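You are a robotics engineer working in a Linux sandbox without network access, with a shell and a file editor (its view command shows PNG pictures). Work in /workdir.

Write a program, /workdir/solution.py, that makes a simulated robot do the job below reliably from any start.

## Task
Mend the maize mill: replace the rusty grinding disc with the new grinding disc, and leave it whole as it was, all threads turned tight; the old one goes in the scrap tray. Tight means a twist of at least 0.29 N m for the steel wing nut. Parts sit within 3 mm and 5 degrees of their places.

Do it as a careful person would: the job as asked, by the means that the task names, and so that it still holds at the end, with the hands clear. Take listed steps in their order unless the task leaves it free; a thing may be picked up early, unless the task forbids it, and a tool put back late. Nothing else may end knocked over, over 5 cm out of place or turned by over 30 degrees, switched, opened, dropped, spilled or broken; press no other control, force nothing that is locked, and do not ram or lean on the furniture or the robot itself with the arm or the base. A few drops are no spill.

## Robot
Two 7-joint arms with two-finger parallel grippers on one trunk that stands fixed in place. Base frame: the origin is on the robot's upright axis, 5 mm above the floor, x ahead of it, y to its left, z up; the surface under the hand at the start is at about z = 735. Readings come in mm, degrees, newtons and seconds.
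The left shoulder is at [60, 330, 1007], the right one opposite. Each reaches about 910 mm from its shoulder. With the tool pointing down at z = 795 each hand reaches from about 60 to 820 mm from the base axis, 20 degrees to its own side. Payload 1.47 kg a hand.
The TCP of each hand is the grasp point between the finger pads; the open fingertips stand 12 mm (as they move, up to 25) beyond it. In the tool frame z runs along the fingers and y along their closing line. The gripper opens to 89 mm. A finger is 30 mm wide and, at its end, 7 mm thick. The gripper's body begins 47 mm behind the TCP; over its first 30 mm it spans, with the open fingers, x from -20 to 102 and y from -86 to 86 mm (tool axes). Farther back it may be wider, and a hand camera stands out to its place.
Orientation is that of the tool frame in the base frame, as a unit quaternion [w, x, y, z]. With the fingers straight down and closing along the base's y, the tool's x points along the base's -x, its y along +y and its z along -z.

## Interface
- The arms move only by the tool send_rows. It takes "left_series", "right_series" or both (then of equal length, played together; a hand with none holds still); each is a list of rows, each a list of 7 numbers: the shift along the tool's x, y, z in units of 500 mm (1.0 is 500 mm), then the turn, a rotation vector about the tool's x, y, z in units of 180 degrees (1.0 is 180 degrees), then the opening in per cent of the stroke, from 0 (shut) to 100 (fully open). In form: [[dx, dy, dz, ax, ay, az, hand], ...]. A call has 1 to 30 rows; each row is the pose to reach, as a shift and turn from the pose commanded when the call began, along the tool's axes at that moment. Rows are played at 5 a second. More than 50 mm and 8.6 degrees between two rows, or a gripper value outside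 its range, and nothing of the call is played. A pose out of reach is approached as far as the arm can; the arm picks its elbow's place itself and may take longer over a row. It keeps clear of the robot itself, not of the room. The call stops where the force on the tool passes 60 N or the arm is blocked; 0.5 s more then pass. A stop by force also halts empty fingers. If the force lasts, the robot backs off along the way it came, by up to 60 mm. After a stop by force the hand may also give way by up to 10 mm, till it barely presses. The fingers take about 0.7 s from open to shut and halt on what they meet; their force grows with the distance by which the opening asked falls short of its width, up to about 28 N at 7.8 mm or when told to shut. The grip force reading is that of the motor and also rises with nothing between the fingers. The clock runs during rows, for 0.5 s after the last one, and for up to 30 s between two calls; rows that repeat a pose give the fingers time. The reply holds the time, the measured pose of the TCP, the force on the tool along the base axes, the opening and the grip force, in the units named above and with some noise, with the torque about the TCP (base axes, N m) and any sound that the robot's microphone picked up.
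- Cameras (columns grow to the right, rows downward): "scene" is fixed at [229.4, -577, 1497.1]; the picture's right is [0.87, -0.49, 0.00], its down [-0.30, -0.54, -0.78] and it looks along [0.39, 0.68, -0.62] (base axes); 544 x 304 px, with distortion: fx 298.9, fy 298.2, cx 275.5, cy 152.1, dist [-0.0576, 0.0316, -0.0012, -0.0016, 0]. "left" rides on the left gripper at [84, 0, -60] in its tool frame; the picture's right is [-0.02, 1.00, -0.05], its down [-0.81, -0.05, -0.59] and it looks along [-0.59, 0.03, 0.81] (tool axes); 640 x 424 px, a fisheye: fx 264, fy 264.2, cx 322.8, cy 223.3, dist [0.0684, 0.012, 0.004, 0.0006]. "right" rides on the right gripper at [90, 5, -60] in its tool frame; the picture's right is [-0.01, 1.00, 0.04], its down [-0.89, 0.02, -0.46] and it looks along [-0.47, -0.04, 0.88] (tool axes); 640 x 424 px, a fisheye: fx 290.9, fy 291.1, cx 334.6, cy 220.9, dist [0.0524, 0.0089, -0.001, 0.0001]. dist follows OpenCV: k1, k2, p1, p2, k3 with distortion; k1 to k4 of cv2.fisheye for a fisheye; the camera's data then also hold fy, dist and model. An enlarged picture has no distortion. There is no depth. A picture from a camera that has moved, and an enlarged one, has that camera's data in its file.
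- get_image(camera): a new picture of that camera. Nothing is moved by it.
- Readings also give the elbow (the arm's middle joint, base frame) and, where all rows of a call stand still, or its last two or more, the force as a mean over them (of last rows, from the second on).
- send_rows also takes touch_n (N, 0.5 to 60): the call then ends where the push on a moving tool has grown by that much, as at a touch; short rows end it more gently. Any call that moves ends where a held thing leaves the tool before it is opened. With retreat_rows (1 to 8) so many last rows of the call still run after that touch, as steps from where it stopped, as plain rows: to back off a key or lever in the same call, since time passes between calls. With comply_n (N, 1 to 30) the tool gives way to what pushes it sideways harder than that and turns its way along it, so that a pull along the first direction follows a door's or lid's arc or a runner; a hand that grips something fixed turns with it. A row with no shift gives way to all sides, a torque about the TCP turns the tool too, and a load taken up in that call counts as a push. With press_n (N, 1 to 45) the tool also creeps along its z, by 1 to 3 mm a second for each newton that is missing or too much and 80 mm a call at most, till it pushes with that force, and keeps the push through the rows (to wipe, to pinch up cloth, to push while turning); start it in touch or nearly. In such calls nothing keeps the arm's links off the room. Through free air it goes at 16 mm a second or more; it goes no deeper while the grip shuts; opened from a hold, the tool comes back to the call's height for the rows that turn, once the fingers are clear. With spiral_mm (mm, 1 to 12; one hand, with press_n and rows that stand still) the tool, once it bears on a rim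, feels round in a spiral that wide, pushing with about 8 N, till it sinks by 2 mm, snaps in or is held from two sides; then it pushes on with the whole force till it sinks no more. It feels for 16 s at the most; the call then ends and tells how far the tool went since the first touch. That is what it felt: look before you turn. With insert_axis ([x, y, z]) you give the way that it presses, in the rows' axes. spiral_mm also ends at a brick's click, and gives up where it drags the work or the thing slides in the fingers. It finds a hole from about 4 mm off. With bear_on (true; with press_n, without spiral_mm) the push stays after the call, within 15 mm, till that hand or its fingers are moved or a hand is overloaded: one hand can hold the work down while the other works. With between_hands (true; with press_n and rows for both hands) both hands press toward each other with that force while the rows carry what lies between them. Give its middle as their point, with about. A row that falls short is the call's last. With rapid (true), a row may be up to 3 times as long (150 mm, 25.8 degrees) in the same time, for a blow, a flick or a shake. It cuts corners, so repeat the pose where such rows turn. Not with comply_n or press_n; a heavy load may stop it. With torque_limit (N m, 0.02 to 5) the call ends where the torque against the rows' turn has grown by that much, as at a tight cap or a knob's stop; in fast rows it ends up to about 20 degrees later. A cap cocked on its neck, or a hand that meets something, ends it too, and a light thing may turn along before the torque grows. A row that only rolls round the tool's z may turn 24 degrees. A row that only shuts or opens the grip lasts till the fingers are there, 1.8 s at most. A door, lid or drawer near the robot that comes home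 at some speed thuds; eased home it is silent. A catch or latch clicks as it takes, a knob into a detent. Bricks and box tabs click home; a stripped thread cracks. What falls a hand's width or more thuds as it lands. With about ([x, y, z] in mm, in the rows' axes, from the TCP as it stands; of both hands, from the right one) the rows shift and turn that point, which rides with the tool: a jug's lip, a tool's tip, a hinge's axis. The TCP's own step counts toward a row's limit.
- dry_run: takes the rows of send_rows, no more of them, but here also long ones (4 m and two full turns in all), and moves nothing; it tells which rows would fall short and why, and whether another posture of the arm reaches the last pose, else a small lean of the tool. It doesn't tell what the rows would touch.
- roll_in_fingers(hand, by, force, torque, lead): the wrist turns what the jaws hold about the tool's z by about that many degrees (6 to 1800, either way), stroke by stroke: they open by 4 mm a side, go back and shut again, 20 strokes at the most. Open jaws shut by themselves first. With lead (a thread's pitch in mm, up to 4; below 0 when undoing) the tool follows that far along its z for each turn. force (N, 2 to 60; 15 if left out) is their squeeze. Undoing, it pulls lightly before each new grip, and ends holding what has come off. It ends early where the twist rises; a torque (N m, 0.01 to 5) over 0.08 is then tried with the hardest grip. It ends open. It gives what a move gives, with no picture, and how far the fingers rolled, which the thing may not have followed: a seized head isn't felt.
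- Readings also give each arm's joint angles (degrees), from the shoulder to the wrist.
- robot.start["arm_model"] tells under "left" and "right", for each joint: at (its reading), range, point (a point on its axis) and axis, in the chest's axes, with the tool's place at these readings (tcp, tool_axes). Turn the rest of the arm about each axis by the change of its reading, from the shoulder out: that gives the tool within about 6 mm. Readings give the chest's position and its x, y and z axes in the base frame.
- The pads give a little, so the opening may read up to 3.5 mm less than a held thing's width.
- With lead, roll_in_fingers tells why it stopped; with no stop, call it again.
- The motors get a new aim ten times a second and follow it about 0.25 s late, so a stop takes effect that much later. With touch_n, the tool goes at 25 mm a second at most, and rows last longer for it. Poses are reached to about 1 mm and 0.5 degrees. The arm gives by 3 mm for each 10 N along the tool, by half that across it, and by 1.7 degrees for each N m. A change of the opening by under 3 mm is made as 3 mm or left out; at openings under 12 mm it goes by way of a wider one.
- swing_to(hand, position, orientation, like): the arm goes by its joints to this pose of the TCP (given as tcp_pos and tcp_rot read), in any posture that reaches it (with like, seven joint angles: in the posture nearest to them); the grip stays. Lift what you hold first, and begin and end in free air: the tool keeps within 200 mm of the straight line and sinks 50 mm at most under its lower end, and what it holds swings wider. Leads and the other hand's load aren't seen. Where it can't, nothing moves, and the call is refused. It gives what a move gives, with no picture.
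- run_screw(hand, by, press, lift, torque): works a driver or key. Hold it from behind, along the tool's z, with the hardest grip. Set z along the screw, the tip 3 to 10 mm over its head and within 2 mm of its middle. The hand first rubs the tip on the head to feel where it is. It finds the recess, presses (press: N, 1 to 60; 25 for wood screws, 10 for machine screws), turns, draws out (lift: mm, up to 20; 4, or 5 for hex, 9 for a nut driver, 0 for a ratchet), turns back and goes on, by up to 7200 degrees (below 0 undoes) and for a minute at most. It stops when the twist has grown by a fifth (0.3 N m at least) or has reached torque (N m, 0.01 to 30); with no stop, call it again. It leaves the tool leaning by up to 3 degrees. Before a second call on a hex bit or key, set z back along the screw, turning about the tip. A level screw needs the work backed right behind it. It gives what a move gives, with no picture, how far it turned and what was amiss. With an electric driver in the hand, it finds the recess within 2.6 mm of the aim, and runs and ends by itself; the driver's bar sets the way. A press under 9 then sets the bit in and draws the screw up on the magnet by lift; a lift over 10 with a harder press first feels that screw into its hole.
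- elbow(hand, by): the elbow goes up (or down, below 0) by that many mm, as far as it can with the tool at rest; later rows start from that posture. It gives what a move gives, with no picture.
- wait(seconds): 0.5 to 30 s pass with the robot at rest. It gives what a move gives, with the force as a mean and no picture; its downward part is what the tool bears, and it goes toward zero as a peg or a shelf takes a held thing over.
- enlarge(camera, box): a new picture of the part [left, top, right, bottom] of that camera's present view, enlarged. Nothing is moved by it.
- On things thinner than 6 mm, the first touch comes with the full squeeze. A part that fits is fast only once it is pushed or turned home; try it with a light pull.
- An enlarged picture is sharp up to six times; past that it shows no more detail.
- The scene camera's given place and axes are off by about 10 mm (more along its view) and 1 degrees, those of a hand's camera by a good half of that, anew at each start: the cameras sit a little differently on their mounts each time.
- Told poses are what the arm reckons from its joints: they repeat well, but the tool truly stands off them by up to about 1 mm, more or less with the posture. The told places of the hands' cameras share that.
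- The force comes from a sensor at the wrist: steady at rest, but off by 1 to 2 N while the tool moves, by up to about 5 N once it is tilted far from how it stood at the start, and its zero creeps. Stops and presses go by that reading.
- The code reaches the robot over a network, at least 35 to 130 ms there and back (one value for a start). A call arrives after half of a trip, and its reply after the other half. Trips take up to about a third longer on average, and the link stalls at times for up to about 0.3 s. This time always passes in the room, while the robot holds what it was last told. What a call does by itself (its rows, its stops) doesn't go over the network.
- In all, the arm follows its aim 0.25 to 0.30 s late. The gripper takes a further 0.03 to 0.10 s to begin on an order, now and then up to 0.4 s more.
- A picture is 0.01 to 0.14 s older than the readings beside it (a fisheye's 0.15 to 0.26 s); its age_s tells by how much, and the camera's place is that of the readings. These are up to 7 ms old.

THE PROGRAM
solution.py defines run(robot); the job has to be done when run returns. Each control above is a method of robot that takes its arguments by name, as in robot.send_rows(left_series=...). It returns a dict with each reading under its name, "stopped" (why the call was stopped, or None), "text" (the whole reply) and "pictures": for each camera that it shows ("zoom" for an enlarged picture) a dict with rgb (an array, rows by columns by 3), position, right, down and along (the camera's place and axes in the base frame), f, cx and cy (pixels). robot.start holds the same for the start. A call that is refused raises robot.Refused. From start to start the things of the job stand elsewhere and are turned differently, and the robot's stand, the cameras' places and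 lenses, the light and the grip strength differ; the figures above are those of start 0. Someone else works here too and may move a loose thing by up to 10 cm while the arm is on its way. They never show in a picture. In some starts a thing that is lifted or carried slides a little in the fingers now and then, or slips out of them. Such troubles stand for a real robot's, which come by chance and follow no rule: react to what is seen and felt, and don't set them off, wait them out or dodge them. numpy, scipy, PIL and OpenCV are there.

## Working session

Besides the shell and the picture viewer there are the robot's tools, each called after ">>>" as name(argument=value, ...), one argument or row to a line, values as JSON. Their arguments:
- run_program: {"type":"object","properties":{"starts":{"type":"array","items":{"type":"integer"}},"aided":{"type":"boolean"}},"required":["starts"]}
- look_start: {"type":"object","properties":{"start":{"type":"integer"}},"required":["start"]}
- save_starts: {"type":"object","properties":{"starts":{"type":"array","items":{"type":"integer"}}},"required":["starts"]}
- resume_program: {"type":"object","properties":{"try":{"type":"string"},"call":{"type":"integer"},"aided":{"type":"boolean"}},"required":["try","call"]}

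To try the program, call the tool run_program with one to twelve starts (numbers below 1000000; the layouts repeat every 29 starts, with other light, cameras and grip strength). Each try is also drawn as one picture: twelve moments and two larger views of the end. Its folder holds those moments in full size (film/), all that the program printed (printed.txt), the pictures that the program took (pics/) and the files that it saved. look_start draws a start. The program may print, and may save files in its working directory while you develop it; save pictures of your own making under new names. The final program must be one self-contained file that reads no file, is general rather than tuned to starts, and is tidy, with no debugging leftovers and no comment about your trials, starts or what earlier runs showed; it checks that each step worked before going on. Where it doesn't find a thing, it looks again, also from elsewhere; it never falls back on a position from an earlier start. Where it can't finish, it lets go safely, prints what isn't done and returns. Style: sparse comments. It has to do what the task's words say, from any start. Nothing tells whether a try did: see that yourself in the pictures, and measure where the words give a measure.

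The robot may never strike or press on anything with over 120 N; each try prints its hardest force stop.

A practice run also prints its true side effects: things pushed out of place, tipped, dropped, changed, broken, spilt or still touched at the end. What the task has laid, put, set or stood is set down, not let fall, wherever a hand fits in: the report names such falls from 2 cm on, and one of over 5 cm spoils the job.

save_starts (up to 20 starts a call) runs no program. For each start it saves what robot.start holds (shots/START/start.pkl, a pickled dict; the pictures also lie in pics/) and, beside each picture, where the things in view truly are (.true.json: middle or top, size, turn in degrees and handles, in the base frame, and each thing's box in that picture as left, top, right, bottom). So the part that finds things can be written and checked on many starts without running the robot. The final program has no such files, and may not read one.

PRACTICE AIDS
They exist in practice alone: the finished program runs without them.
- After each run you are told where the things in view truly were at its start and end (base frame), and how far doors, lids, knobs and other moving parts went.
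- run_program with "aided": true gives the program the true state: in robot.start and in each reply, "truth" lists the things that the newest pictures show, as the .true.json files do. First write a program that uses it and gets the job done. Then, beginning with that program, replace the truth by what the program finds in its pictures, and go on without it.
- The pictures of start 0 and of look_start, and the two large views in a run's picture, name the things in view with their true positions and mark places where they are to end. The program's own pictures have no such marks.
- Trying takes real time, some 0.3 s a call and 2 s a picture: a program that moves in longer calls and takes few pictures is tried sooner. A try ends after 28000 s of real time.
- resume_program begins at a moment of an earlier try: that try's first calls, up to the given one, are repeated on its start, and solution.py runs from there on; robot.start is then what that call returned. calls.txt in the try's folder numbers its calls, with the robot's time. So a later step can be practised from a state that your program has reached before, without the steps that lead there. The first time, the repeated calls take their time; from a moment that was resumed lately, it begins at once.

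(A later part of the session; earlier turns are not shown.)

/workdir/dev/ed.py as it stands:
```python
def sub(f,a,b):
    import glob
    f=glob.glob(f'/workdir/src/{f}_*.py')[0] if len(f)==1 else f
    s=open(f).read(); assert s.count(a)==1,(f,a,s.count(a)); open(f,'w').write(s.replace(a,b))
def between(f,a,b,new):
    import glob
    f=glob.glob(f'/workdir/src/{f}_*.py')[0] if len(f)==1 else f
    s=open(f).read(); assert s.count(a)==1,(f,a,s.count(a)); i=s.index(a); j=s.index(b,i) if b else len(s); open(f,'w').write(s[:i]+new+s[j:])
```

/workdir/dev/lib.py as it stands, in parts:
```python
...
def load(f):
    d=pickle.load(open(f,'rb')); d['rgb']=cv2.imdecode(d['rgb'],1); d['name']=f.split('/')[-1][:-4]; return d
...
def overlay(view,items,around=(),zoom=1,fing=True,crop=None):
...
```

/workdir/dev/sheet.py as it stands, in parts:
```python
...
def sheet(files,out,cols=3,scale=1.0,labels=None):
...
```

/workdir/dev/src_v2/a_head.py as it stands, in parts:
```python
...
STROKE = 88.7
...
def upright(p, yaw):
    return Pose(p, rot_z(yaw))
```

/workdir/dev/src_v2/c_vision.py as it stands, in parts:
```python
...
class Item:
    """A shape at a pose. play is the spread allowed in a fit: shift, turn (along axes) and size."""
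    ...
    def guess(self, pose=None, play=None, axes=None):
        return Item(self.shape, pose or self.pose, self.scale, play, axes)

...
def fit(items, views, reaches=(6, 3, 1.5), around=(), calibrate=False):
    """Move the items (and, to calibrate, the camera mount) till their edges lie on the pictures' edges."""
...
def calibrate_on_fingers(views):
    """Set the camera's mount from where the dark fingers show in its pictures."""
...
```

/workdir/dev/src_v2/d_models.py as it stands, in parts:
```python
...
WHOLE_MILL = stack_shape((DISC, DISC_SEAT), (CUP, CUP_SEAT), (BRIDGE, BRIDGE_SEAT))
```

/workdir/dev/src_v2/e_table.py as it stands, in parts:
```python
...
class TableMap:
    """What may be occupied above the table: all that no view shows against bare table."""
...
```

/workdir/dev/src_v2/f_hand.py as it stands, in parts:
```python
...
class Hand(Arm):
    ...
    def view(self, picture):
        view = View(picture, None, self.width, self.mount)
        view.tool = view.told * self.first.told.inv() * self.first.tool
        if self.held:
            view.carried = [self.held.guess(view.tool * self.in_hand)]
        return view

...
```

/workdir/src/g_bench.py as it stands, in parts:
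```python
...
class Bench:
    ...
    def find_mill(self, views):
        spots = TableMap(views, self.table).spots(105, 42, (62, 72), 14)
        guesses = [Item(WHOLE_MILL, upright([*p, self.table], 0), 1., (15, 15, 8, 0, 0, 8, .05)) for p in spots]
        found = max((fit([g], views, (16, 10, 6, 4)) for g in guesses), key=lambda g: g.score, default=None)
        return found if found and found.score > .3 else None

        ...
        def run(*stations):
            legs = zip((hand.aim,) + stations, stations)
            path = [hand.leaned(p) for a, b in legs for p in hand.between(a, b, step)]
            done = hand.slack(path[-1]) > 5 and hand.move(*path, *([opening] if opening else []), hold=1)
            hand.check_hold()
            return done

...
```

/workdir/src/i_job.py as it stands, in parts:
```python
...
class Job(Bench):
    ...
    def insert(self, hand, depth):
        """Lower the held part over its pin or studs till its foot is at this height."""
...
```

>>> run_program(
  starts=[300,301,302,303,304,305,306,307,308,309,310,311],
)

```text
start 300: the program ran to its end; ended at 1184 s after 605 calls; force stops 0; side effects: none; picture: runs/021_start300/film.png
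truly, at the start (base frame, mm): new grinding disc middle [448.0, 241.0, 751.0], turned 63.0 degrees; brass thrust cup middle [627.0, 64.0, 894.0], turned -89.0 degrees; mill bridge middle [627.0, 64.0, 921.0], turned -89.0 degrees; steel wing nut middle [554.0, 63.0, 926.0], turned -89.0 degrees; steel wing nut middle [701.0, 65.0, 926.0], turned -89.0 degrees; rusty grinding disc middle [627.0, 64.0, 872.0], turned -89.0 degrees; scrap top [651.0, -233.0, 743.0], turned -74.0 degrees; green plastic beaker middle [499.0, 414.0, 787.0], turned -86.0 degrees
truly, at the end (base frame, mm): new grinding disc middle [628.0, 64.0, 872.0], turned 91.0 degrees; brass thrust cup middle [628.0, 64.0, 894.0], turned -89.0 degrees; mill bridge middle [627.0, 64.0, 921.0], turned -90.0 degrees; steel wing nut middle [554.0, 63.0, 925.0], turned -148.0 degrees; steel wing nut middle [701.0, 65.0, 925.0], turned 32.0 degrees; rusty grinding disc middle [650.0, -231.0, 755.0], turned -135.0 degrees; scrap top [651.0, -233.0, 743.0], turned -74.0 degrees; green plastic beaker middle [499.0, 414.0, 787.0], turned -86.0 degrees; box of flan powder middle [504.0, -487.0, 789.0], turned 4.0 degrees
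Trying again: the new disc slipped out of the fingers.
The near wing nut is tight at 0.57 N m.
The far wing nut is tight at 0.54 N m.
The near wing nut is tight at 0.48 N m.
The mill is mended.

start 301: the program ran to its end; ended at 984 s after 553 calls; force stops 0; side effects: none; picture: runs/021_start301/film.png
truly, at the start (base frame, mm): new grinding disc middle [457.0, 132.0, 752.0], turned 114.0 degrees; brass thrust cup middle [644.0, 135.0, 884.0], turned -93.0 degrees; mill bridge middle [644.0, 135.0, 910.0], turned -93.0 degrees; steel wing nut middle [576.0, 139.0, 914.0], turned -93.0 degrees; steel wing nut middle [712.0, 132.0, 914.0], turned -93.0 degrees; rusty grinding disc middle [644.0, 135.0, 864.0], turned -93.0 degrees; scrap top [698.0, -193.0, 745.0], turned -91.0 degrees; press pillar middle [538.0, 285.0, 787.0], turned -163.0 degrees; tin of peaches middle [652.0, 349.0, 800.0], turned -78.0 degrees
truly, at the end (base frame, mm): new grinding disc middle [644.0, 135.0, 864.0], turned -2.0 degrees; brass thrust cup middle [645.0, 135.0, 884.0], turned -93.0 degrees; mill bridge middle [645.0, 135.0, 910.0], turned -93.0 degrees; steel wing nut middle [576.0, 139.0, 914.0], turned -153.0 degrees; steel wing nut middle [712.0, 132.0, 914.0], turned -157.0 degrees; rusty grinding disc middle [695.0, -194.0, 756.0], turned -180.0 degrees; scrap top [698.0, -193.0, 745.0], turned -91.0 degrees; press pillar middle [538.0, 285.0, 787.0], turned -163.0 degrees; tin of peaches middle [652.0, 349.0, 800.0], turned -78.0 degrees
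The near wing nut is tight at 0.55 N m.
The far wing nut is tight at 0.47 N m.
The near wing nut is tight at 0.48 N m.
The mill is mended.

start 302: the program ran to its end; ended at 934 s after 541 calls; force stops 0; side effects: none; picture: runs/021_start302/film.png
truly, at the start (base frame, mm): new grinding disc middle [517.0, 254.0, 748.0], turned 21.0 degrees; brass thrust cup middle [598.0, 87.0, 882.0], turned -89.0 degrees; mill bridge middle [598.0, 87.0, 908.0], turned -89.0 degrees; steel wing nut middle [529.0, 85.0, 912.0], turned 29.0 degrees; steel wing nut middle [667.0, 88.0, 913.0], turned -69.0 degrees; rusty grinding disc middle [598.0, 87.0, 862.0], turned -89.0 degrees; scrap top [578.0, -236.0, 741.0], turned -108.0 degrees
truly, at the end (base frame, mm): new grinding disc middle [599.0, 87.0, 862.0], turned 2.0 degrees; brass thrust cup middle [598.0, 86.0, 882.0], turned -88.0 degrees; mill bridge middle [599.0, 86.0, 908.0], turned -88.0 degrees; steel wing nut middle [529.0, 85.0, 912.0], turned -146.0 degrees; steel wing nut middle [667.0, 88.0, 912.0], turned -115.0 degrees; rusty grinding disc middle [578.0, -237.0, 752.0], turned -133.0 degrees; scrap top [578.0, -236.0, 741.0], turned -108.0 degrees
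The near wing nut is tight at 0.49 N m.
The far wing nut is tight at 0.45 N m.
The near wing nut is tight at 0.60 N m.
The mill is mended.

start 303: the program ran to its end; ended at 622 s after 338 calls; force stops 0; side effects: none; picture: runs/021_start303/film.png
truly, at the start (base frame, mm): new grinding disc middle [593.0, 332.0, 754.0], turned -130.0 degrees; brass thrust cup middle [633.0, 162.0, 883.0], turned -90.0 degrees; mill bridge middle [633.0, 162.0, 909.0], turned -90.0 degrees; steel wing nut middle [566.0, 162.0, 914.0], turned -33.0 degrees; steel wing nut middle [699.0, 163.0, 912.0], turned -90.0 degrees; rusty grinding disc middle [633.0, 162.0, 864.0], turned -90.0 degrees; scrap top [579.0, -135.0, 748.0], turned -111.0 degrees; bottle of bleach middle [428.0, 459.0, 873.0], turned -44.0 degrees
truly, at the end (base frame, mm): new grinding disc middle [593.0, 332.0, 754.0], turned -130.0 degrees; brass thrust cup middle [425.0, 80.0, 752.0], turned -149.0 degrees; mill bridge middle [560.0, 616.0, 772.0], turned 0.0 degrees; steel wing nut middle [472.0, 28.0, 753.0], turned 60.0 degrees; steel wing nut middle [432.0, 256.0, 753.0], turned 89.0 degrees; rusty grinding disc middle [578.0, -134.0, 758.0], turned -124.0 degrees; scrap top [579.0, -135.0, 748.0], turned -111.0 degrees; bottle of bleach middle [428.0, 459.0, 873.0], turned -44.0 degrees; box of flan powder middle [603.0, -374.0, 793.0], turned -95.0 degrees
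Trying again: the scrap tray was not found.
Trying again: the scrap tray was not found.
Trying again: the scrap tray was not found.
Trying again: the scrap tray was not found.
Trying again: the scrap tray was not found.
Giving up: the scrap tray was not found.
Not done: put the rusty disc in the scrap tray; put on the new disc; put on the brass cup; put on the bridge; screw on the near wing nut; screw on the far wing nut; go over the near wing nut again.

start 304: the program ran to its end; ended at 924 s after 533 calls; force stops 0; side effects: none; picture: runs/021_start304/film.png
truly, at the start (base frame, mm): new grinding disc middle [479.0, 101.0, 741.0], turned -168.0 degrees; brass thrust cup middle [627.0, 108.0, 866.0], turned -96.0 degrees; mill bridge middle [627.0, 108.0, 890.0], turned -96.0 degrees; steel wing nut middle [563.0, 114.0, 895.0], turned 138.0 degrees; steel wing nut middle [691.0, 101.0, 896.0], turned -160.0 degrees; rusty grinding disc middle [627.0, 108.0, 847.0], turned -96.0 degrees; scrap top [618.0, -183.0, 735.0], turned -119.0 degrees
truly, at the end (base frame, mm): new grinding disc middle [626.0, 108.0, 847.0], turned -6.0 degrees; brass thrust cup middle [627.0, 107.0, 866.0], turned -95.0 degrees; mill bridge middle [628.0, 108.0, 890.0], turned -95.0 degrees; steel wing nut middle [563.0, 114.0, 894.0], turned -25.0 degrees; steel wing nut middle [691.0, 101.0, 894.0], turned -30.0 degrees; rusty grinding disc middle [618.0, -183.0, 746.0], turned -165.0 degrees; scrap top [618.0, -183.0, 735.0], turned -119.0 degrees
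The near wing nut is tight at 0.46 N m.
The far wing nut is tight at 0.46 N m.
The near wing nut is tight at 0.45 N m.
The mill is mended.

start 305: the program ran to its end; ended at 1739 s after 696 calls; force stops 0; side effects: none; picture: runs/021_start305/film.png
truly, at the start (base frame, mm): new grinding disc middle [479.0, 153.0, 749.0], turned -52.0 degrees; brass thrust cup middle [646.0, 99.0, 880.0], turned -91.0 degrees; mill bridge middle [646.0, 99.0, 906.0], turned -91.0 degrees; steel wing nut middle [578.0, 100.0, 909.0], turned -91.0 degrees; steel wing nut middle [713.0, 97.0, 909.0], turned -91.0 degrees; rusty grinding disc middle [646.0, 99.0, 860.0], turned -91.0 degrees; scrap top [744.0, -218.0, 742.0], turned -91.0 degrees
truly, at the end (base frame, mm): new grinding disc middle [479.0, 153.0, 749.0], turned -52.0 degrees; brass thrust cup middle [646.0, 99.0, 880.0], turned -91.0 degrees; mill bridge middle [646.0, 99.0, 906.0], turned -91.0 degrees; steel wing nut middle [578.0, 100.0, 909.0], turned -91.0 degrees; steel wing nut middle [713.0, 97.0, 909.0], turned -91.0 degrees; rusty grinding disc middle [646.0, 99.0, 860.0], turned -91.0 degrees; scrap top [744.0, -218.0, 742.0], turned -91.0 degrees; bottle of bleach middle [609.0, -442.0, 868.0], turned 93.0 degrees
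Trying again: the mill could not be measured.
Trying again: the mill could not be measured.
Trying again: the near wing nut is not seen on its stud.
Trying again: the near wing nut was not found.
Trying again: the near wing nut was not found.
Trying again: the near wing nut was not found.
Trying again: the near wing nut was not found.
Giving up: the near wing nut was not found.
Not done: take off the near wing nut; take off the far wing nut; take off the bridge; take off the brass cup; take off the rusty disc; put the rusty disc in the scrap tray; put on the new disc; put on the brass cup; put on the bridge; screw on the near wing nut; screw on the far wing nut; go over the near wing nut again.

start 306: the program ran to its end; ended at 870 s after 516 calls; force stops 0; side effects: none; picture: runs/021_start306/film.png
truly, at the start (base frame, mm): new grinding disc middle [781.0, 27.0, 742.0], turned -115.0 degrees; brass thrust cup middle [619.0, 126.0, 867.0], turned -86.0 degrees; mill bridge middle [619.0, 126.0, 892.0], turned -86.0 degrees; steel wing nut middle [555.0, 122.0, 895.0], turned -86.0 degrees; steel wing nut middle [684.0, 131.0, 895.0], turned -86.0 degrees; rusty grinding disc middle [619.0, 126.0, 848.0], turned -86.0 degrees; scrap top [593.0, -161.0, 735.0], turned -64.0 degrees; scrap tray middle [593.0, -161.0, 745.0], turned -64.0 degrees
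truly, at the end (base frame, mm): new grinding disc middle [620.0, 127.0, 848.0], turned -86.0 degrees; brass thrust cup middle [620.0, 126.0, 867.0], turned -86.0 degrees; mill bridge middle [619.0, 126.0, 892.0], turned -87.0 degrees; steel wing nut middle [555.0, 122.0, 895.0], turned -70.0 degrees; steel wing nut middle [684.0, 131.0, 895.0], turned -36.0 degrees; rusty grinding disc middle [594.0, -162.0, 746.0], turned 160.0 degrees; scrap top [593.0, -161.0, 735.0], turned -64.0 degrees; tin of peaches middle [482.0, 499.0, 790.0], turned -115.0 degrees
The near wing nut is tight at 0.47 N m.
The far wing nut is tight at 0.48 N m.
The near wing nut is tight at 0.50 N m.
The mill is mended.

start 307: the program ran to its end; ended at 863 s after 511 calls; force stops 0; side effects: none; picture: runs/021_start307/film.png
truly, at the start (base frame, mm): new grinding disc middle [460.0, 32.0, 757.0], turned -150.0 degrees; brass thrust cup middle [595.0, 167.0, 886.0], turned -83.0 degrees; mill bridge middle [595.0, 167.0, 912.0], turned -83.0 degrees; steel wing nut middle [529.0, 159.0, 915.0], turned -83.0 degrees; steel wing nut middle [662.0, 175.0, 916.0], turned 41.0 degrees; rusty grinding disc middle [595.0, 167.0, 867.0], turned -83.0 degrees; scrap top [499.0, -147.0, 750.0], turned -60.0 degrees; scrap tray middle [499.0, -147.0, 760.0], turned -60.0 degrees
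truly, at the end (base frame, mm): new grinding disc middle [596.0, 167.0, 867.0], turned -84.0 degrees; mill bridge middle [595.0, 167.0, 912.0], turned -84.0 degrees; steel wing nut middle [529.0, 159.0, 915.0], turned 5.0 degrees; steel wing nut middle [662.0, 175.0, 915.0], turned 5.0 degrees; rusty grinding disc middle [501.0, -147.0, 761.0], turned -89.0 degrees; scrap top [499.0, -147.0, 750.0], turned -60.0 degrees; tin of peaches middle [489.0, 405.0, 805.0], turned -178.0 degrees
The near wing nut is tight at 0.48 N m.
The far wing nut is tight at 0.45 N m.
The near wing nut is tight at 0.52 N m.
The mill is mended.

start 308: the program ran to its end; ended at 1220 s after 612 calls; force stops 0; side effects: none; picture: runs/021_start308/film.png
truly, at the start (base frame, mm): new grinding disc middle [501.0, 160.0, 752.0], turned -131.0 degrees; brass thrust cup middle [637.0, 152.0, 880.0], turned -94.0 degrees; mill bridge middle [637.0, 152.0, 905.0], turned -94.0 degrees; steel wing nut middle [571.0, 157.0, 911.0], turned -10.0 degrees; steel wing nut middle [703.0, 147.0, 911.0], turned 149.0 degrees; rusty grinding disc middle [637.0, 152.0, 861.0], turned -94.0 degrees; scrap top [492.0, -101.0, 745.0], turned -99.0 degrees; jar of honey middle [546.0, 326.0, 794.0], turned -123.0 degrees; scrap tray middle [492.0, -101.0, 755.0], turned -99.0 degrees; press pillar middle [627.0, 401.0, 787.0], turned 35.0 degrees
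truly, at the end (base frame, mm): new grinding disc middle [637.0, 152.0, 861.0], turned -4.0 degrees; brass thrust cup middle [637.0, 153.0, 880.0], turned -98.0 degrees; mill bridge middle [623.0, 539.0, 753.0], turned 112.0 degrees; steel wing nut middle [436.0, 64.0, 751.0], turned 60.0 degrees; steel wing nut middle [489.0, 505.0, 751.0], turned 118.0 degrees; rusty grinding disc middle [491.0, -102.0, 756.0], turned 125.0 degrees; scrap top [492.0, -101.0, 745.0], turned -99.0 degrees; jar of honey middle [546.0, 326.0, 794.0], turned -123.0 degrees; press pillar middle [627.0, 401.0, 787.0], turned 35.0 degrees
Trying again: the bridge slipped out of the fingers.
Trying again: the bridge was not found.
Trying again: the bridge was not found.
Trying again: the bridge was not found.
Trying again: the bridge was not found.
Giving up: the bridge was not found.
Not done: put on the bridge; screw on the near wing nut; screw on the far wing nut; go over the near wing nut again.

start 309: the program ran to its end; ended at 1001 s after 549 calls; force stops 0; side effects: none; picture: runs/021_start309/film.png
truly, at the start (base frame, mm): new grinding disc middle [639.0, 356.0, 747.0], turned 21.0 degrees; brass thrust cup middle [627.0, 44.0, 874.0], turned -89.0 degrees; mill bridge middle [627.0, 44.0, 899.0], turned -89.0 degrees; steel wing nut middle [561.0, 43.0, 905.0], turned 116.0 degrees; steel wing nut middle [692.0, 45.0, 905.0], turned 147.0 degrees; rusty grinding disc middle [627.0, 44.0, 855.0], turned -89.0 degrees; scrap top [703.0, -238.0, 740.0], turned -85.0 degrees
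truly, at the end (base frame, mm): new grinding disc middle [627.0, 44.0, 855.0], turned 1.0 degrees; brass thrust cup middle [627.0, 44.0, 874.0], turned -90.0 degrees; mill bridge middle [628.0, 44.0, 899.0], turned -89.0 degrees; steel wing nut middle [561.0, 43.0, 903.0], turned -32.0 degrees; steel wing nut middle [692.0, 45.0, 903.0], turned -33.0 degrees; rusty grinding disc middle [704.0, -237.0, 751.0], turned -130.0 degrees; scrap top [704.0, -238.0, 740.0], turned -85.0 degrees; jar of honey middle [563.0, -453.0, 789.0], turned -18.0 degrees
The near wing nut is tight at 0.46 N m.
The far wing nut is tight at 0.47 N m.
The near wing nut is tight at 0.46 N m.
The mill is mended.

start 310: the program ran to its end; ended at 742 s after 391 calls; force stops 0; side effects: none; picture: runs/021_start310/film.png
truly, at the start (base frame, mm): new grinding disc middle [483.0, 413.0, 747.0], turned -45.0 degrees; brass thrust cup middle [663.0, 130.0, 883.0], turned -85.0 degrees; mill bridge middle [663.0, 130.0, 910.0], turned -85.0 degrees; steel wing nut middle [593.0, 124.0, 915.0], turned 7.0 degrees; steel wing nut middle [733.0, 136.0, 916.0], turned 44.0 degrees; rusty grinding disc middle [663.0, 130.0, 863.0], turned -85.0 degrees; scrap top [709.0, -222.0, 739.0], turned -91.0 degrees
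truly, at the end (base frame, mm): new grinding disc middle [483.0, 413.0, 747.0], turned -45.0 degrees; brass thrust cup middle [493.0, -84.0, 745.0], turned -120.0 degrees; mill bridge middle [425.0, 584.0, 765.0], turned -60.0 degrees; steel wing nut middle [484.0, 0.0, 746.0], turned -121.0 degrees; steel wing nut middle [468.0, 236.0, 746.0], turned -90.0 degrees; rusty grinding disc middle [710.0, -223.0, 751.0], turned 166.0 degrees; scrap top [709.0, -222.0, 739.0], turned -91.0 degrees; jar of honey middle [618.0, 353.0, 788.0], turned 17.0 degrees; green plastic beaker middle [603.0, 506.0, 783.0], turned 147.0 degrees
Trying again: the scrap tray was not found.
Trying again: the scrap tray was not found.
Trying again: the scrap tray was not found.
Trying again: the scrap tray was not found.
Trying again: the scrap tray was not found.
Giving up: the scrap tray was not found.
Not done: put the rusty disc in the scrap tray; put on the new disc; put on the brass cup; put on the bridge; screw on the near wing nut; screw on the far wing nut; go over the near wing nut again.

start 311: the program ran to its end; ended at 1047 s after 568 calls; force stops 0; side effects: none; picture: runs/021_start311/film.png
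truly, at the start (base frame, mm): new grinding disc middle [551.0, 257.0, 755.0], turned -24.0 degrees; brass thrust cup middle [629.0, 75.0, 891.0], turned -85.0 degrees; mill bridge middle [629.0, 75.0, 918.0], turned -85.0 degrees; steel wing nut middle [559.0, 69.0, 921.0], turned -85.0 degrees; steel wing nut middle [699.0, 80.0, 923.0], turned -81.0 degrees; rusty grinding disc middle [629.0, 75.0, 870.0], turned -85.0 degrees; scrap top [524.0, -185.0, 747.0], turned -95.0 degrees; blue plastic beaker middle [467.0, 402.0, 791.0], turned -88.0 degrees
truly, at the end (base frame, mm): new grinding disc middle [630.0, 75.0, 870.0], turned -85.0 degrees; brass thrust cup middle [630.0, 75.0, 891.0], turned -85.0 degrees; mill bridge middle [630.0, 75.0, 918.0], turned -85.0 degrees; steel wing nut middle [559.0, 69.0, 921.0], turned -35.0 degrees; steel wing nut middle [699.0, 80.0, 921.0], turned -33.0 degrees; rusty grinding disc middle [524.0, -183.0, 759.0], turned 131.0 degrees; scrap top [525.0, -185.0, 747.0], turned -95.0 degrees; blue plastic beaker middle [467.0, 402.0, 791.0], turned -88.0 degrees; press pillar middle [484.0, -458.0, 789.0], turned -68.0 degrees; jar of honey middle [568.0, 485.0, 796.0], turned -161.0 degrees
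The near wing nut is tight at 0.50 N m.
The far wing nut is tight at 0.47 N m.
The near wing nut is tight at 0.50 N m.
The mill is mended.
```

```bash
cd /workdir && for s in 303 310 305 308; do ls runs/021_start$s/pics/*.png | wc -l; done; ls runs/021_start303/pics | tail -8; ls runs/021_start305/pics/*.png | head -30 | xargs -n1 basename | tr '\n' ' '; cat dev/sheet.py; cat dev/t10.py; cat dev/lib.py; python dev/sheet.py dev/s.jpg 3 .8 $(ls runs/021_start303/pics/*.png | tail -3) $(ls runs/021_start310/pics/*.png | tail -3)
```

```text
69
69
252
178
368_right.json
368_right.png
373_right.json
373_right.png
376_right.json
376_right.png
380_right.json
380_right.png
000_left.png 000_right.png 000_scene.png 003_right.png 005_zoom.png 008_zoom.png 010_zoom.png 014_right.png 020_left.png 022_zoom.png 025_zoom.png 027_zoom.png 031_left.png 034_left.png 046_zoom.png 047_left.png 052_zoom.png 053_left.png 059_zoom.png 060_left.png 065_zoom.png 066_left.png 073_right.png 075_zoom.png 077_zoom.png 079_zoom.png 083_right.png 089_left.png 091_zoom.png 093_zoom.png import sys,cv2,numpy as np
def sheet(files,out,cols=3,scale=1.0,labels=None):
    ims=[cv2.imread(f) if isinstance(f,str) else f for f in files]
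    h=max(i.shape[0] for i in ims);w=max(i.shape[1] for i in ims)
    rows=(len(ims)+cols-1)//cols
    S=np.zeros((rows*h,cols*w,3),np.uint8)
    for k,i in enumerate(ims):
        i=i.copy()
        lab=labels[k] if labels else (files[k][-28:] if isinstance(files[k],str) else str(k))
        cv2.putText(i,lab,(3,14),0,0.45,(0,255,0),1)
        S[k//cols*h:k//cols*h+i.shape[0],k%cols*w:k%cols*w+i.shape[1]]=i
    if scale!=1:S=cv2.resize(S,None,fx=scale,fy=scale,interpolation=cv2.INTER_AREA if scale<1 else cv2.INTER_CUBIC)
    cv2.imwrite(out,S)
if __name__=='__main__':
    sheet(sys.argv[4:],sys.argv[1],int(sys.argv[2]),float(sys.argv[3]))
from off import *
def survey_views(run):
    j=job_from(run,0); V=[j.right.first,j.left.first]
    for k in range(19):
        v=view_of(run,k); v.mount=(j.left if v.d['side']=='left' else j.right).mount
        if v.lens is not None: V.append(v)
    return j,V
if __name__=='__main__':
    j,V=survey_views('018_start26'); T=TableMap(V,j.table); ims=[]
    for v,m in zip(V,T.masks):
        u=v.project(vec(484,424,j.table+40))
        if v.inside(u):
            im=v.rgb[...,::-1].copy(); im[(m>0)&(np.indices(m.shape).sum(0)%4==0)]=(255,0,0)
            ims.append(cv2.resize(cv2.getRectSubPix(im,(200,200),(float(round(u[0]))+.5,float(round(u[1]))+.5)),None,fx=1.6,fy=1.6))
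    sheet(ims,'s.jpg',4,1)
import sys,glob,pickle,cv2,numpy as np
sys.path.insert(0,'/workdir/dev')
from sheet import sheet
np.set_printoptions(suppress=True, precision=2, linewidth=200)
def load(f):
    d=pickle.load(open(f,'rb')); d['rgb']=cv2.imdecode(d['rgb'],1); d['name']=f.split('/')[-1][:-4]; return d
def loadall(run,pat='*'):
    return [load(f) for f in sorted(glob.glob(f'/workdir/runs/{run}*/v???_{pat}.pkl'))]
def show(ds,cols=3,scale=1,out='/workdir/dev/s.jpg'):
    sheet([d['rgb'][...,::-1] for d in ds],out,cols,scale,[d['name'] for d in ds])
def src(*names):
    ns={}
    for n in names:
        f=glob.glob(f'/workdir/src/{n}_*.py')[0]; exec(compile(open(f).read(),f,'exec'),ns)
    return ns
def overlay(view,items,around=(),zoom=1,fing=True,crop=None):
    im=cv2.resize(view.rgb[...,::-1],None,fx=zoom,fy=zoom,interpolation=cv2.INTER_CUBIC); F=view.fingers()
    cols=[(0,255,0),(255,0,255),(0,0,255),(255,255,0),(255,0,0),(0,255,255)]
    for k,it in enumerate(list(items)+(F if fing else [])):
        p,_=it.visible_edges(view.camera.p,[*items,*around,*F])
        for u in (view.project(p)+.5)*zoom-.5:
            if np.abs(u).max()<5000: cv2.circle(im,(int(u[0]*16),int(u[1]*16)),10,cols[k%6],-1,cv2.LINE_AA,4)
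    if crop is not None:
        u=(view.project(np.array(crop[0],float))+.5)*zoom; im=cv2.getRectSubPix(im,(crop[1],crop[1]),(float(round(u[0]))+.5,float(round(u[1]))+.5))
    return im
```

View /workdir/dev/s.jpg

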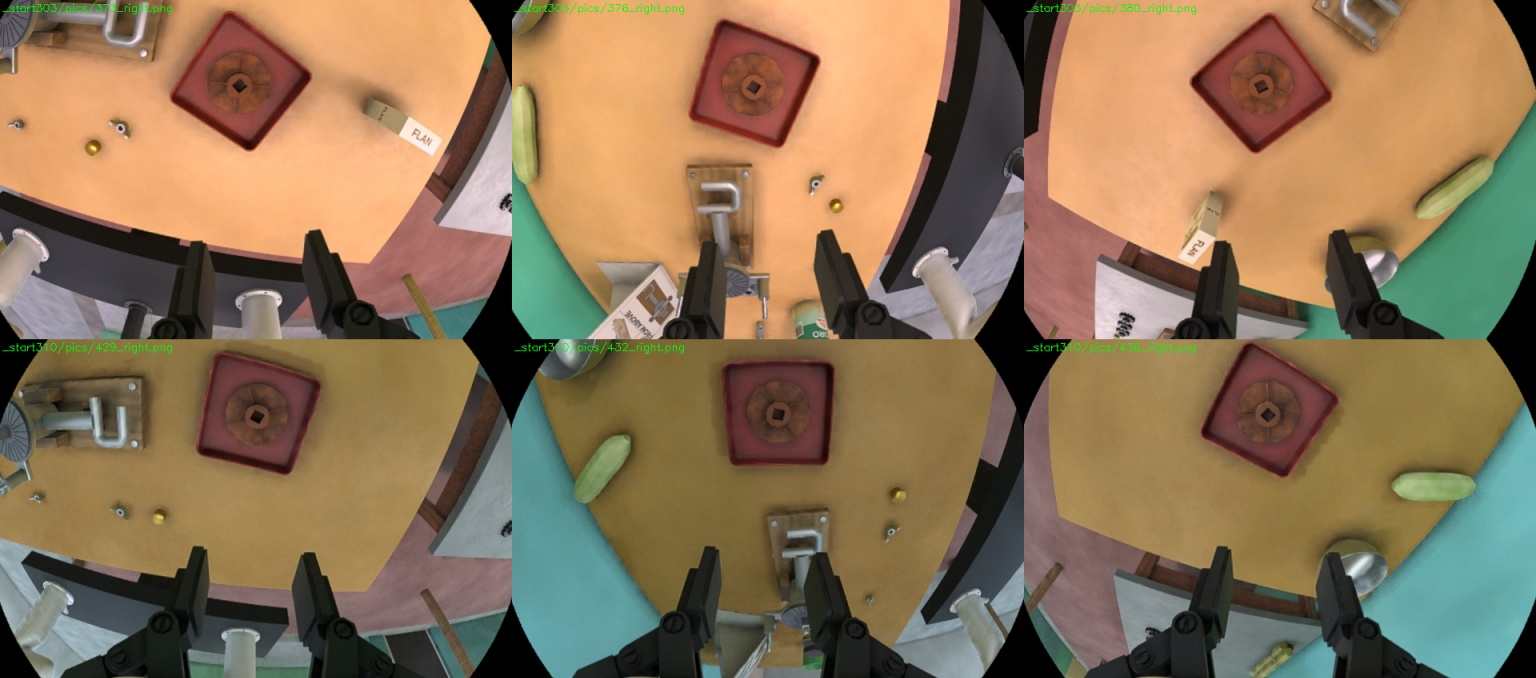

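```bash
cd /workdir && cat runs/021_start303/pics/380_right.json; echo; cat runs/021_start305/pics/046_zoom.json; echo; head -c 600 runs/021_start305/calls.txt; ls runs/021_start305; python dev/sheet.py dev/s.jpg 4 .6 runs/021_start305/pics/{020_left,031_left,034_left,047_left,022_zoom,027_zoom,046_zoom,052_zoom}.png
```

```text
{"position": [554.4, -91.6, 1085.9], "right": [0.8574, 0.5138, 0.03], "down": [0.4431, -0.7665, 0.4649], "along": [0.2619, -0.3854, -0.8848], "f": 292.9, "cx": 300.8, "cy": 205.6, "fy": 293.1, "dist": [0.0644, -0.0061, -0.0002, -0.0002], "model": "fisheye", "age_s": 0.237}
{"position": [541.1, 72.0, 1046.1], "right": [-0.3039, 0.9507, 0.0606], "down": [0.8222, 0.2297, 0.5208], "along": [0.4812, 0.2081, -0.8516], "f": 656.5, "cx": 383.8, "cy": 392.0, "age_s": 0.25}
1 1.6 s swing_to
2 2.7 s send_rows
3 2.8 s get_image
4 4.5 s send_rows
5 4.6 s enlarge
6 6.1 s send_rows
7 6.2 s enlarge
8 7.7 s send_rows
9 7.8 s enlarge
10 13.8 s swing_to
11 14.9 s send_rows
12 15.0 s get_image
13 17.8 s swing_to
14 18.9 s send_rows
15 20.9 s swing_to
16 21.9 s send_rows
17 22.0 s get_image
18 23.7 s send_rows
19 23.8 s enlarge
20 25.3 s send_rows
21 25.4 s enlarge
22 26.9 s send_rows
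23 27.0 s enlarge
24 32.5 s swing_to
25 33.6 s send_rows
26 33.7 s get_image
27 36.0 s swing_to
28 37.0 s send_rows
29 37.1 s get_image
30 48.7 s send_rows
31 51.3 s send_rows
32 55.2 s send_rcalls.txt
film
film.png
pics
printed.txt
solution.py
```

View /workdir/dev/s.jpg

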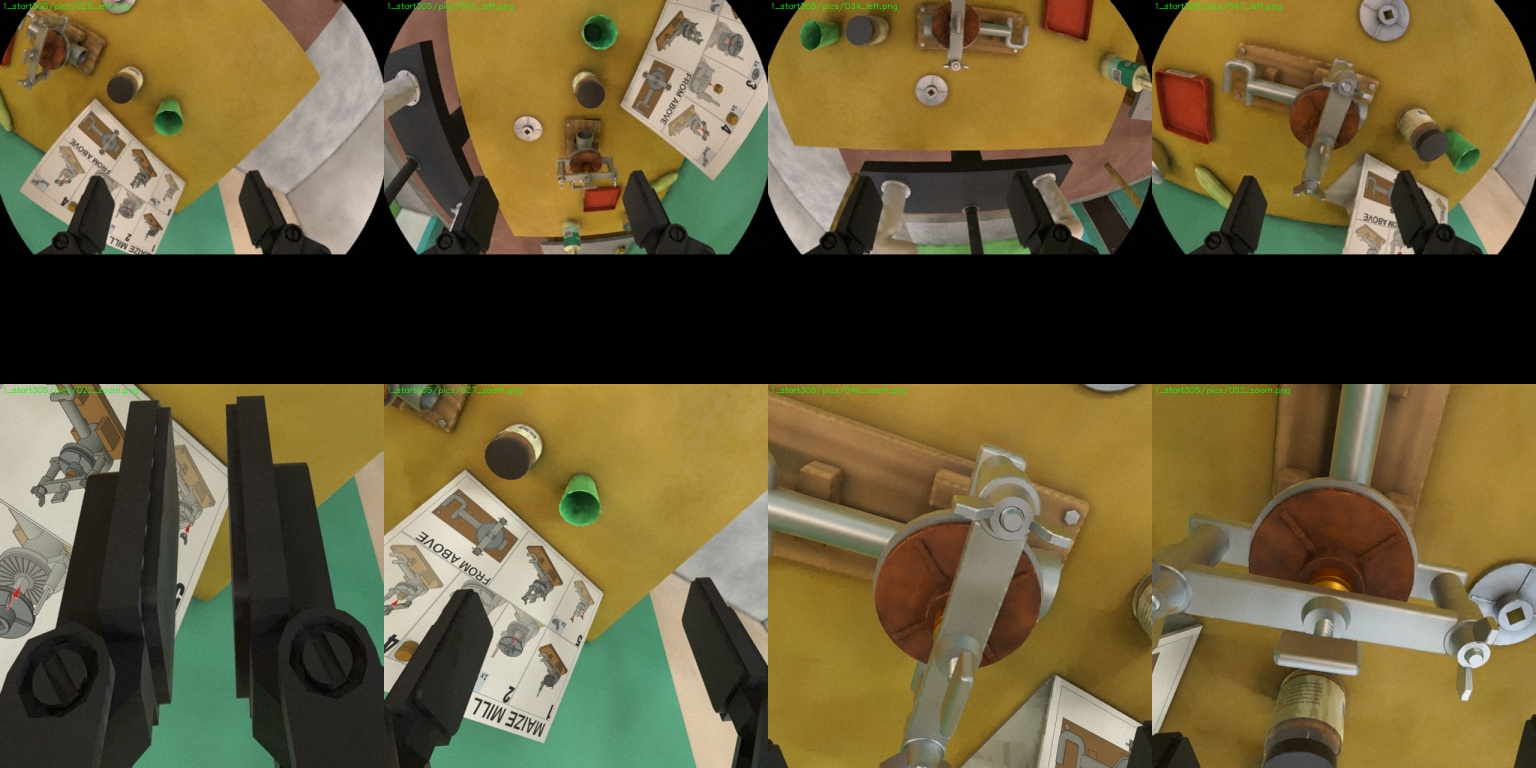

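>>> save_starts(
  starts=[303,305,308,310],
)

```text
shots/303: start.pkl, pics/000_scene.true.json, pics/000_right.true.json, pics/000_left.true.json
shots/305: start.pkl, pics/000_scene.true.json, pics/000_right.true.json, pics/000_left.true.json
shots/308: start.pkl, pics/000_scene.true.json, pics/000_right.true.json, pics/000_left.true.json
shots/310: start.pkl, pics/000_scene.true.json, pics/000_right.true.json, pics/000_left.true.json
```

```bash
cd /workdir/dev && cat >> off.py <<'EOF'
import json
def raw_job(start):
    s=pickle.load(open(f'/workdir/shots/{start}/start.pkl','rb'))
    return Job(types.SimpleNamespace(start=s,Refused=Exception))
def raw_view(hand,run,n,width=STROKE):
    f=glob.glob(f'/workdir/runs/{run}/pics/{n:03d}_*.png')[0]; d=json.load(open(f[:-3]+'json')); d['rgb']=cv2.imread(f)[...,::-1]
    hand.width=width; return hand.view(d)
EOF
cat > t20.py <<'EOF'
from off import *
j=raw_job(305); run='021_start305'; L,R=j.left,j.right
views=[R.first,raw_view(R,run,3)]
calibrate_on_fingers(views+[raw_view(R,run,n,w) for n,w in ((5,10),(8,45),(10,STROKE))]); views.append(raw_view(R,run,14))
own=[L.first]+[raw_view(L,run,n) for n in (20,31,34)]; F=[raw_view(L,run,n,w) for n,w in ((22,10),(25,45),(27,STROKE))]
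calibrate_on_fingers(own[:3]+F); print(L.mount,R.mount)
V=views+own
spots = TableMap(V, j.table).spots(105, 42, (62, 72), 14); print(spots)
for p in spots:
    g=fit([Item(WHOLE_MILL, upright([*p, j.table], 0), 1., (15, 15, 8, 0, 0, 8, .05))],V,(16,10,6,4)); print(p,g.pose.p,'%.1f %.3f %.2f'%(g.pose.yaw,g.scale,g.score))
m=j.find_mill(V); t=Item(WHOLE_MILL,upright([646,99,739],-1),.99)
print(fit([t.guess(play=(5,5,5,0,0,3,.02))],V,(6,4)).score)
sheet([overlay(v,[m,t]) for v in V[1:]],'s.jpg',3,.9)
EOF
python t20.py
```

```text
[-2.86  1.96  4.61 -0.63  0.13 -0.01] [-2.12  3.29  8.84 -0.19 -0.56 -0.32]
[array([666., 418.]), array([ 584., -444.]), array([672.,  94.]), array([ 856., -372.]), array([998., 114.]), array([996., -34.]), array([ 998., -268.]), array([736., 262.]), array([618.,   8.]), array([ 986., -172.]), array([814., 472.]), array([852., 560.]), array([254., 464.]), array([852., 212.])]
[666. 418.] [670.63 420.75 745.33] -0.5 0.902 0.19
[ 584. -444.] [ 593.37 -465.17  720.5 ] -3.8 1.018 0.22
[672.  94.] [660.7   97.64 747.06] -2.7 0.926 0.31
[ 856. -372.] [ 866.4  -371.39  746.95] 6.3 0.902 0.21
[998. 114.] [1004.99  120.17  730.26] 3.2 1.032 0.10
[996. -34.] [994.73 -29.26 747.12] 3.1 0.875 0.15
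[ 998. -268.] [ 995.1  -261.44  740.01] -2.4 0.988 0.13
[736. 262.] [736.03 259.44 746.87] -3.4 0.957 0.20
[618.   8.] [617.44  11.22 744.72] 3.2 0.959 0.18
[ 986. -172.] [ 980.11 -180.74  753.04] -8.3 0.814 0.17
[814. 472.] [818.31 471.55 740.36] -6.0 0.915 0.21
[852. 560.] [862.8  559.24 729.04] 3.6 0.963 0.19
[254. 464.] [251.87 459.26 735.75] -1.2 1.039 0.12
[852. 212.] [855.28 204.29 734.69] -4.2 1.022 0.21
0.43571478419930787
```

View /workdir/dev/s.jpg

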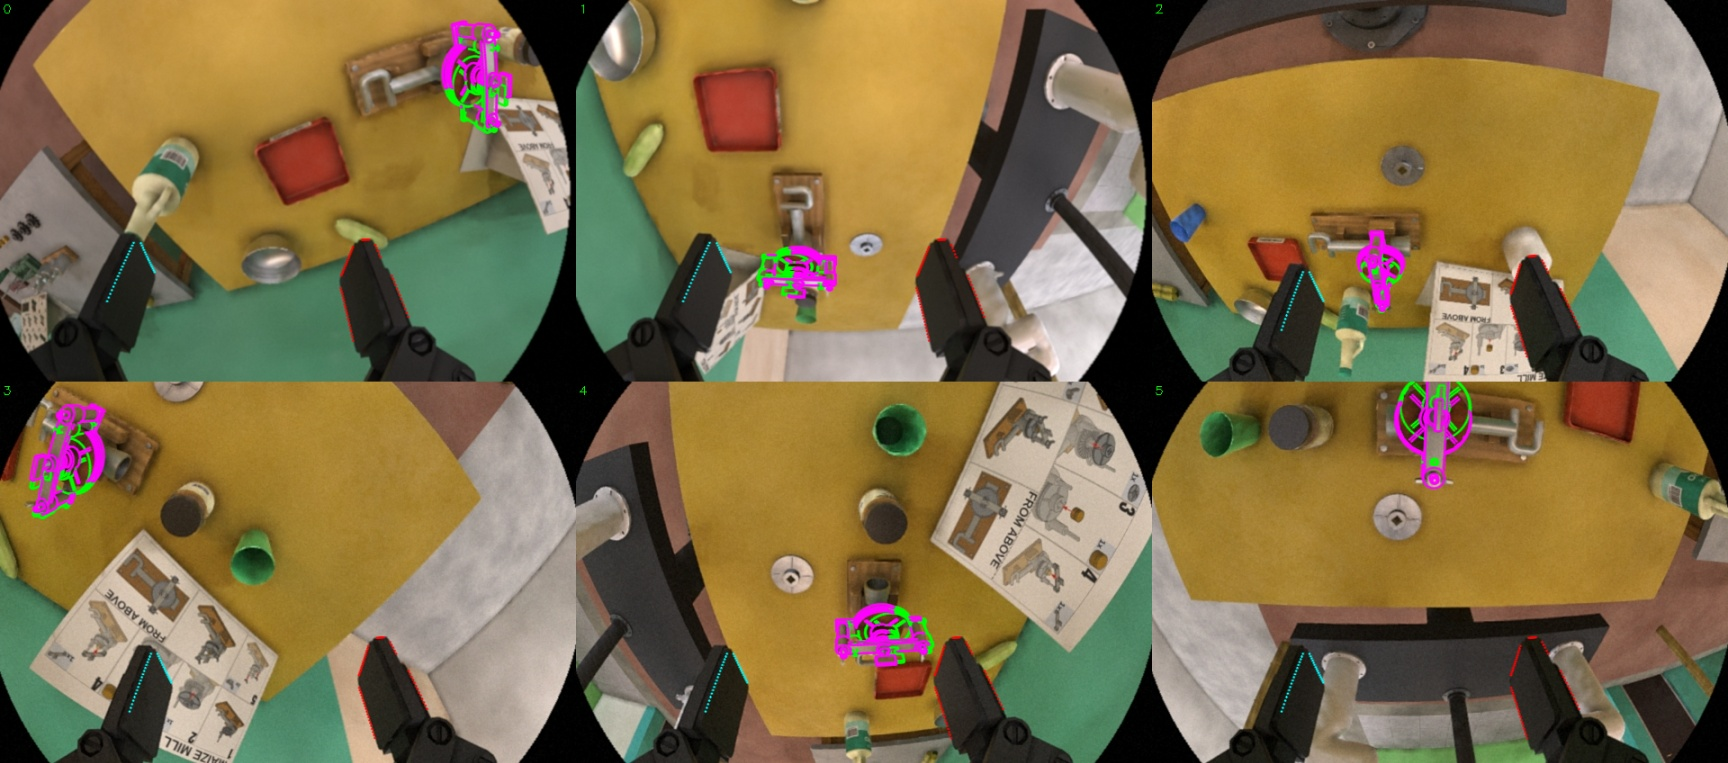

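>>> save_starts(
  starts=[300,301,302,304,306,307,309,311,205,223,224,226,228,229,230,231,208,212,217,222],
)

```text
shots/300: start.pkl, pics/000_scene.true.json, pics/000_right.true.json, pics/000_left.true.json
shots/301: start.pkl, pics/000_scene.true.json, pics/000_right.true.json, pics/000_left.true.json
shots/302: start.pkl, pics/000_scene.true.json, pics/000_right.true.json, pics/000_left.true.json
shots/304: start.pkl, pics/000_scene.true.json, pics/000_right.true.json, pics/000_left.true.json
shots/306: start.pkl, pics/000_scene.true.json, pics/000_right.true.json, pics/000_left.true.json
shots/307: start.pkl, pics/000_scene.true.json, pics/000_right.true.json, pics/000_left.true.json
shots/309: start.pkl, pics/000_scene.true.json, pics/000_right.true.json, pics/000_left.true.json
shots/311: start.pkl, pics/000_scene.true.json, pics/000_right.true.json, pics/000_left.true.json
shots/205: start.pkl, pics/000_scene.true.json, pics/000_right.true.json, pics/000_left.true.json
shots/223: start.pkl, pics/000_scene.true.json, pics/000_right.true.json, pics/000_left.true.json
shots/224: start.pkl, pics/000_scene.true.json, pics/000_right.true.json, pics/000_left.true.json
shots/226: start.pkl, pics/000_scene.true.json, pics/000_right.true.json, pics/000_left.true.json
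shots/228: start.pkl, pics/000_scene.true.json, pics/000_right.true.json, pics/000_left.true.json
shots/229: start.pkl, pics/000_scene.true.json, pics/000_right.true.json, pics/000_left.true.json
shots/230: start.pkl, pics/000_scene.true.json, pics/000_right.true.json, pics/000_left.true.json
shots/231: start.pkl, pics/000_scene.true.json, pics/000_right.true.json, pics/000_left.true.json
shots/208: start.pkl, pics/000_scene.true.json, pics/000_right.true.json, pics/000_left.true.json
shots/212: start.pkl, pics/000_scene.true.json, pics/000_right.true.json, pics/000_left.true.json
shots/217: start.pkl, pics/000_scene.true.json, pics/000_right.true.json, pics/000_left.true.json
shots/222: start.pkl, pics/000_scene.true.json, pics/000_right.true.json, pics/000_left.true.json
```

```bash
cd /workdir && cat runs/021_start305/pics/000_left.json; echo; cat shots/305/pics/000_left.json; echo; python - <<'EOF'
import sys; sys.path.insert(0,'dev')
from ed import *
sub('dev/off.py',"""def raw_job(start):
    s=pickle.load(open(f'/workdir/shots/{start}/start.pkl','rb'))
""","""def raw_pic(f):
    d=json.load(open(f[:-3]+'json')); d['rgb']=cv2.imread(f)[...,::-1]; return d
def raw_job(run):
    s=pickle.load(open(f'/workdir/shots/{run.split("start")[1]}/start.pkl','rb'))
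    for c in ('left','right'): s['pictures'][c]=raw_pic(f'/workdir/runs/{run}/pics/000_{c}.png')
""")
EOF
head -c 700 shots/305/pics/000_left.true.json; ls -d runs/*/state*.pkl | cut -d/ -f2 | uniq | tr '\n' ' '
```

```text
{"position": [254.5, 186.0, 1214.8], "right": [-0.0013, 0.9983, 0.0593], "down": [0.8512, -0.0301, 0.5239], "along": [0.5248, 0.0512, -0.8497], "f": 282.5, "cx": 315.3, "cy": 215.6, "fy": 282.7, "dist": [0.0458, -0.0082, 0.0013, 0.0016], "model": "fisheye", "age_s": 0.25}
{"position": [254.5, 186.0, 1214.8], "right": [-0.0013, 0.9983, 0.0593], "down": [0.8512, -0.0301, 0.5239], "along": [0.5248, 0.0512, -0.8497], "f": 282.5, "cx": 315.3, "cy": 215.6, "fy": 282.7, "dist": [0.0458, -0.0082, 0.0013, 0.0016], "model": "fisheye", "age_s": 0.25}
{"time_s": 0.0, "things": [{"name": "new grinding disc", "centre": [479.0, 153.0, 749.0], "size": [89.0, 89.0, 22.0], "yaw": -52.0, "tilt": 0, "foot_top_z": [738.0, 760.0], "box": [254, 162, 303, 207]}, {"name": "brass thrust cup", "centre": [646.0, 99.0, 880.0], "size": [24.0, 24.0, 18.0], "yaw": -91.0, "tilt": 0, "foot_top_z": [871.0, 889.0]}, {"name": "mill bridge", "centre": [646.0, 99.0, 906.0], "size": [24.0, 159.0, 57.0], "yaw": -91.0, "tilt": 0, "foot_top_z": [877.0, 934.0], "box": [237, 273, 263, 338]}, {"name": "steel wing nut", "centre": [578.0, 100.0, 909.0], "size": [42.0, 19.0, 20.0], "yaw": -91.0, "tilt": 0, "foot_top_z": [899.0, 919.0], "box": [231, 283, 258, 300]}, {"name": 009_start16 009_start24 009_start39 009_start4 009_start7 009_start8 010_start105 010_start106 010_start109 010_start39 010_start4 010_start8 011_start105 011_start109 012_start105 012_start109 012_start112 013_start109 013_start112 014_start112 014_start115 014_start118 015_start116 015_start117 015_start119 015_start121 015_start122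 015_start125 015_start127 015_start128 015_start129 015_start130 015_start131 015_start133 017_start20 017_start23 017_start26 018_start20 018_start23 018_start26 019_start20 019_start23 019_start26 019_start9 020_start14 020_start20 020_start23 020_start26 020_start3 020_start9 
```

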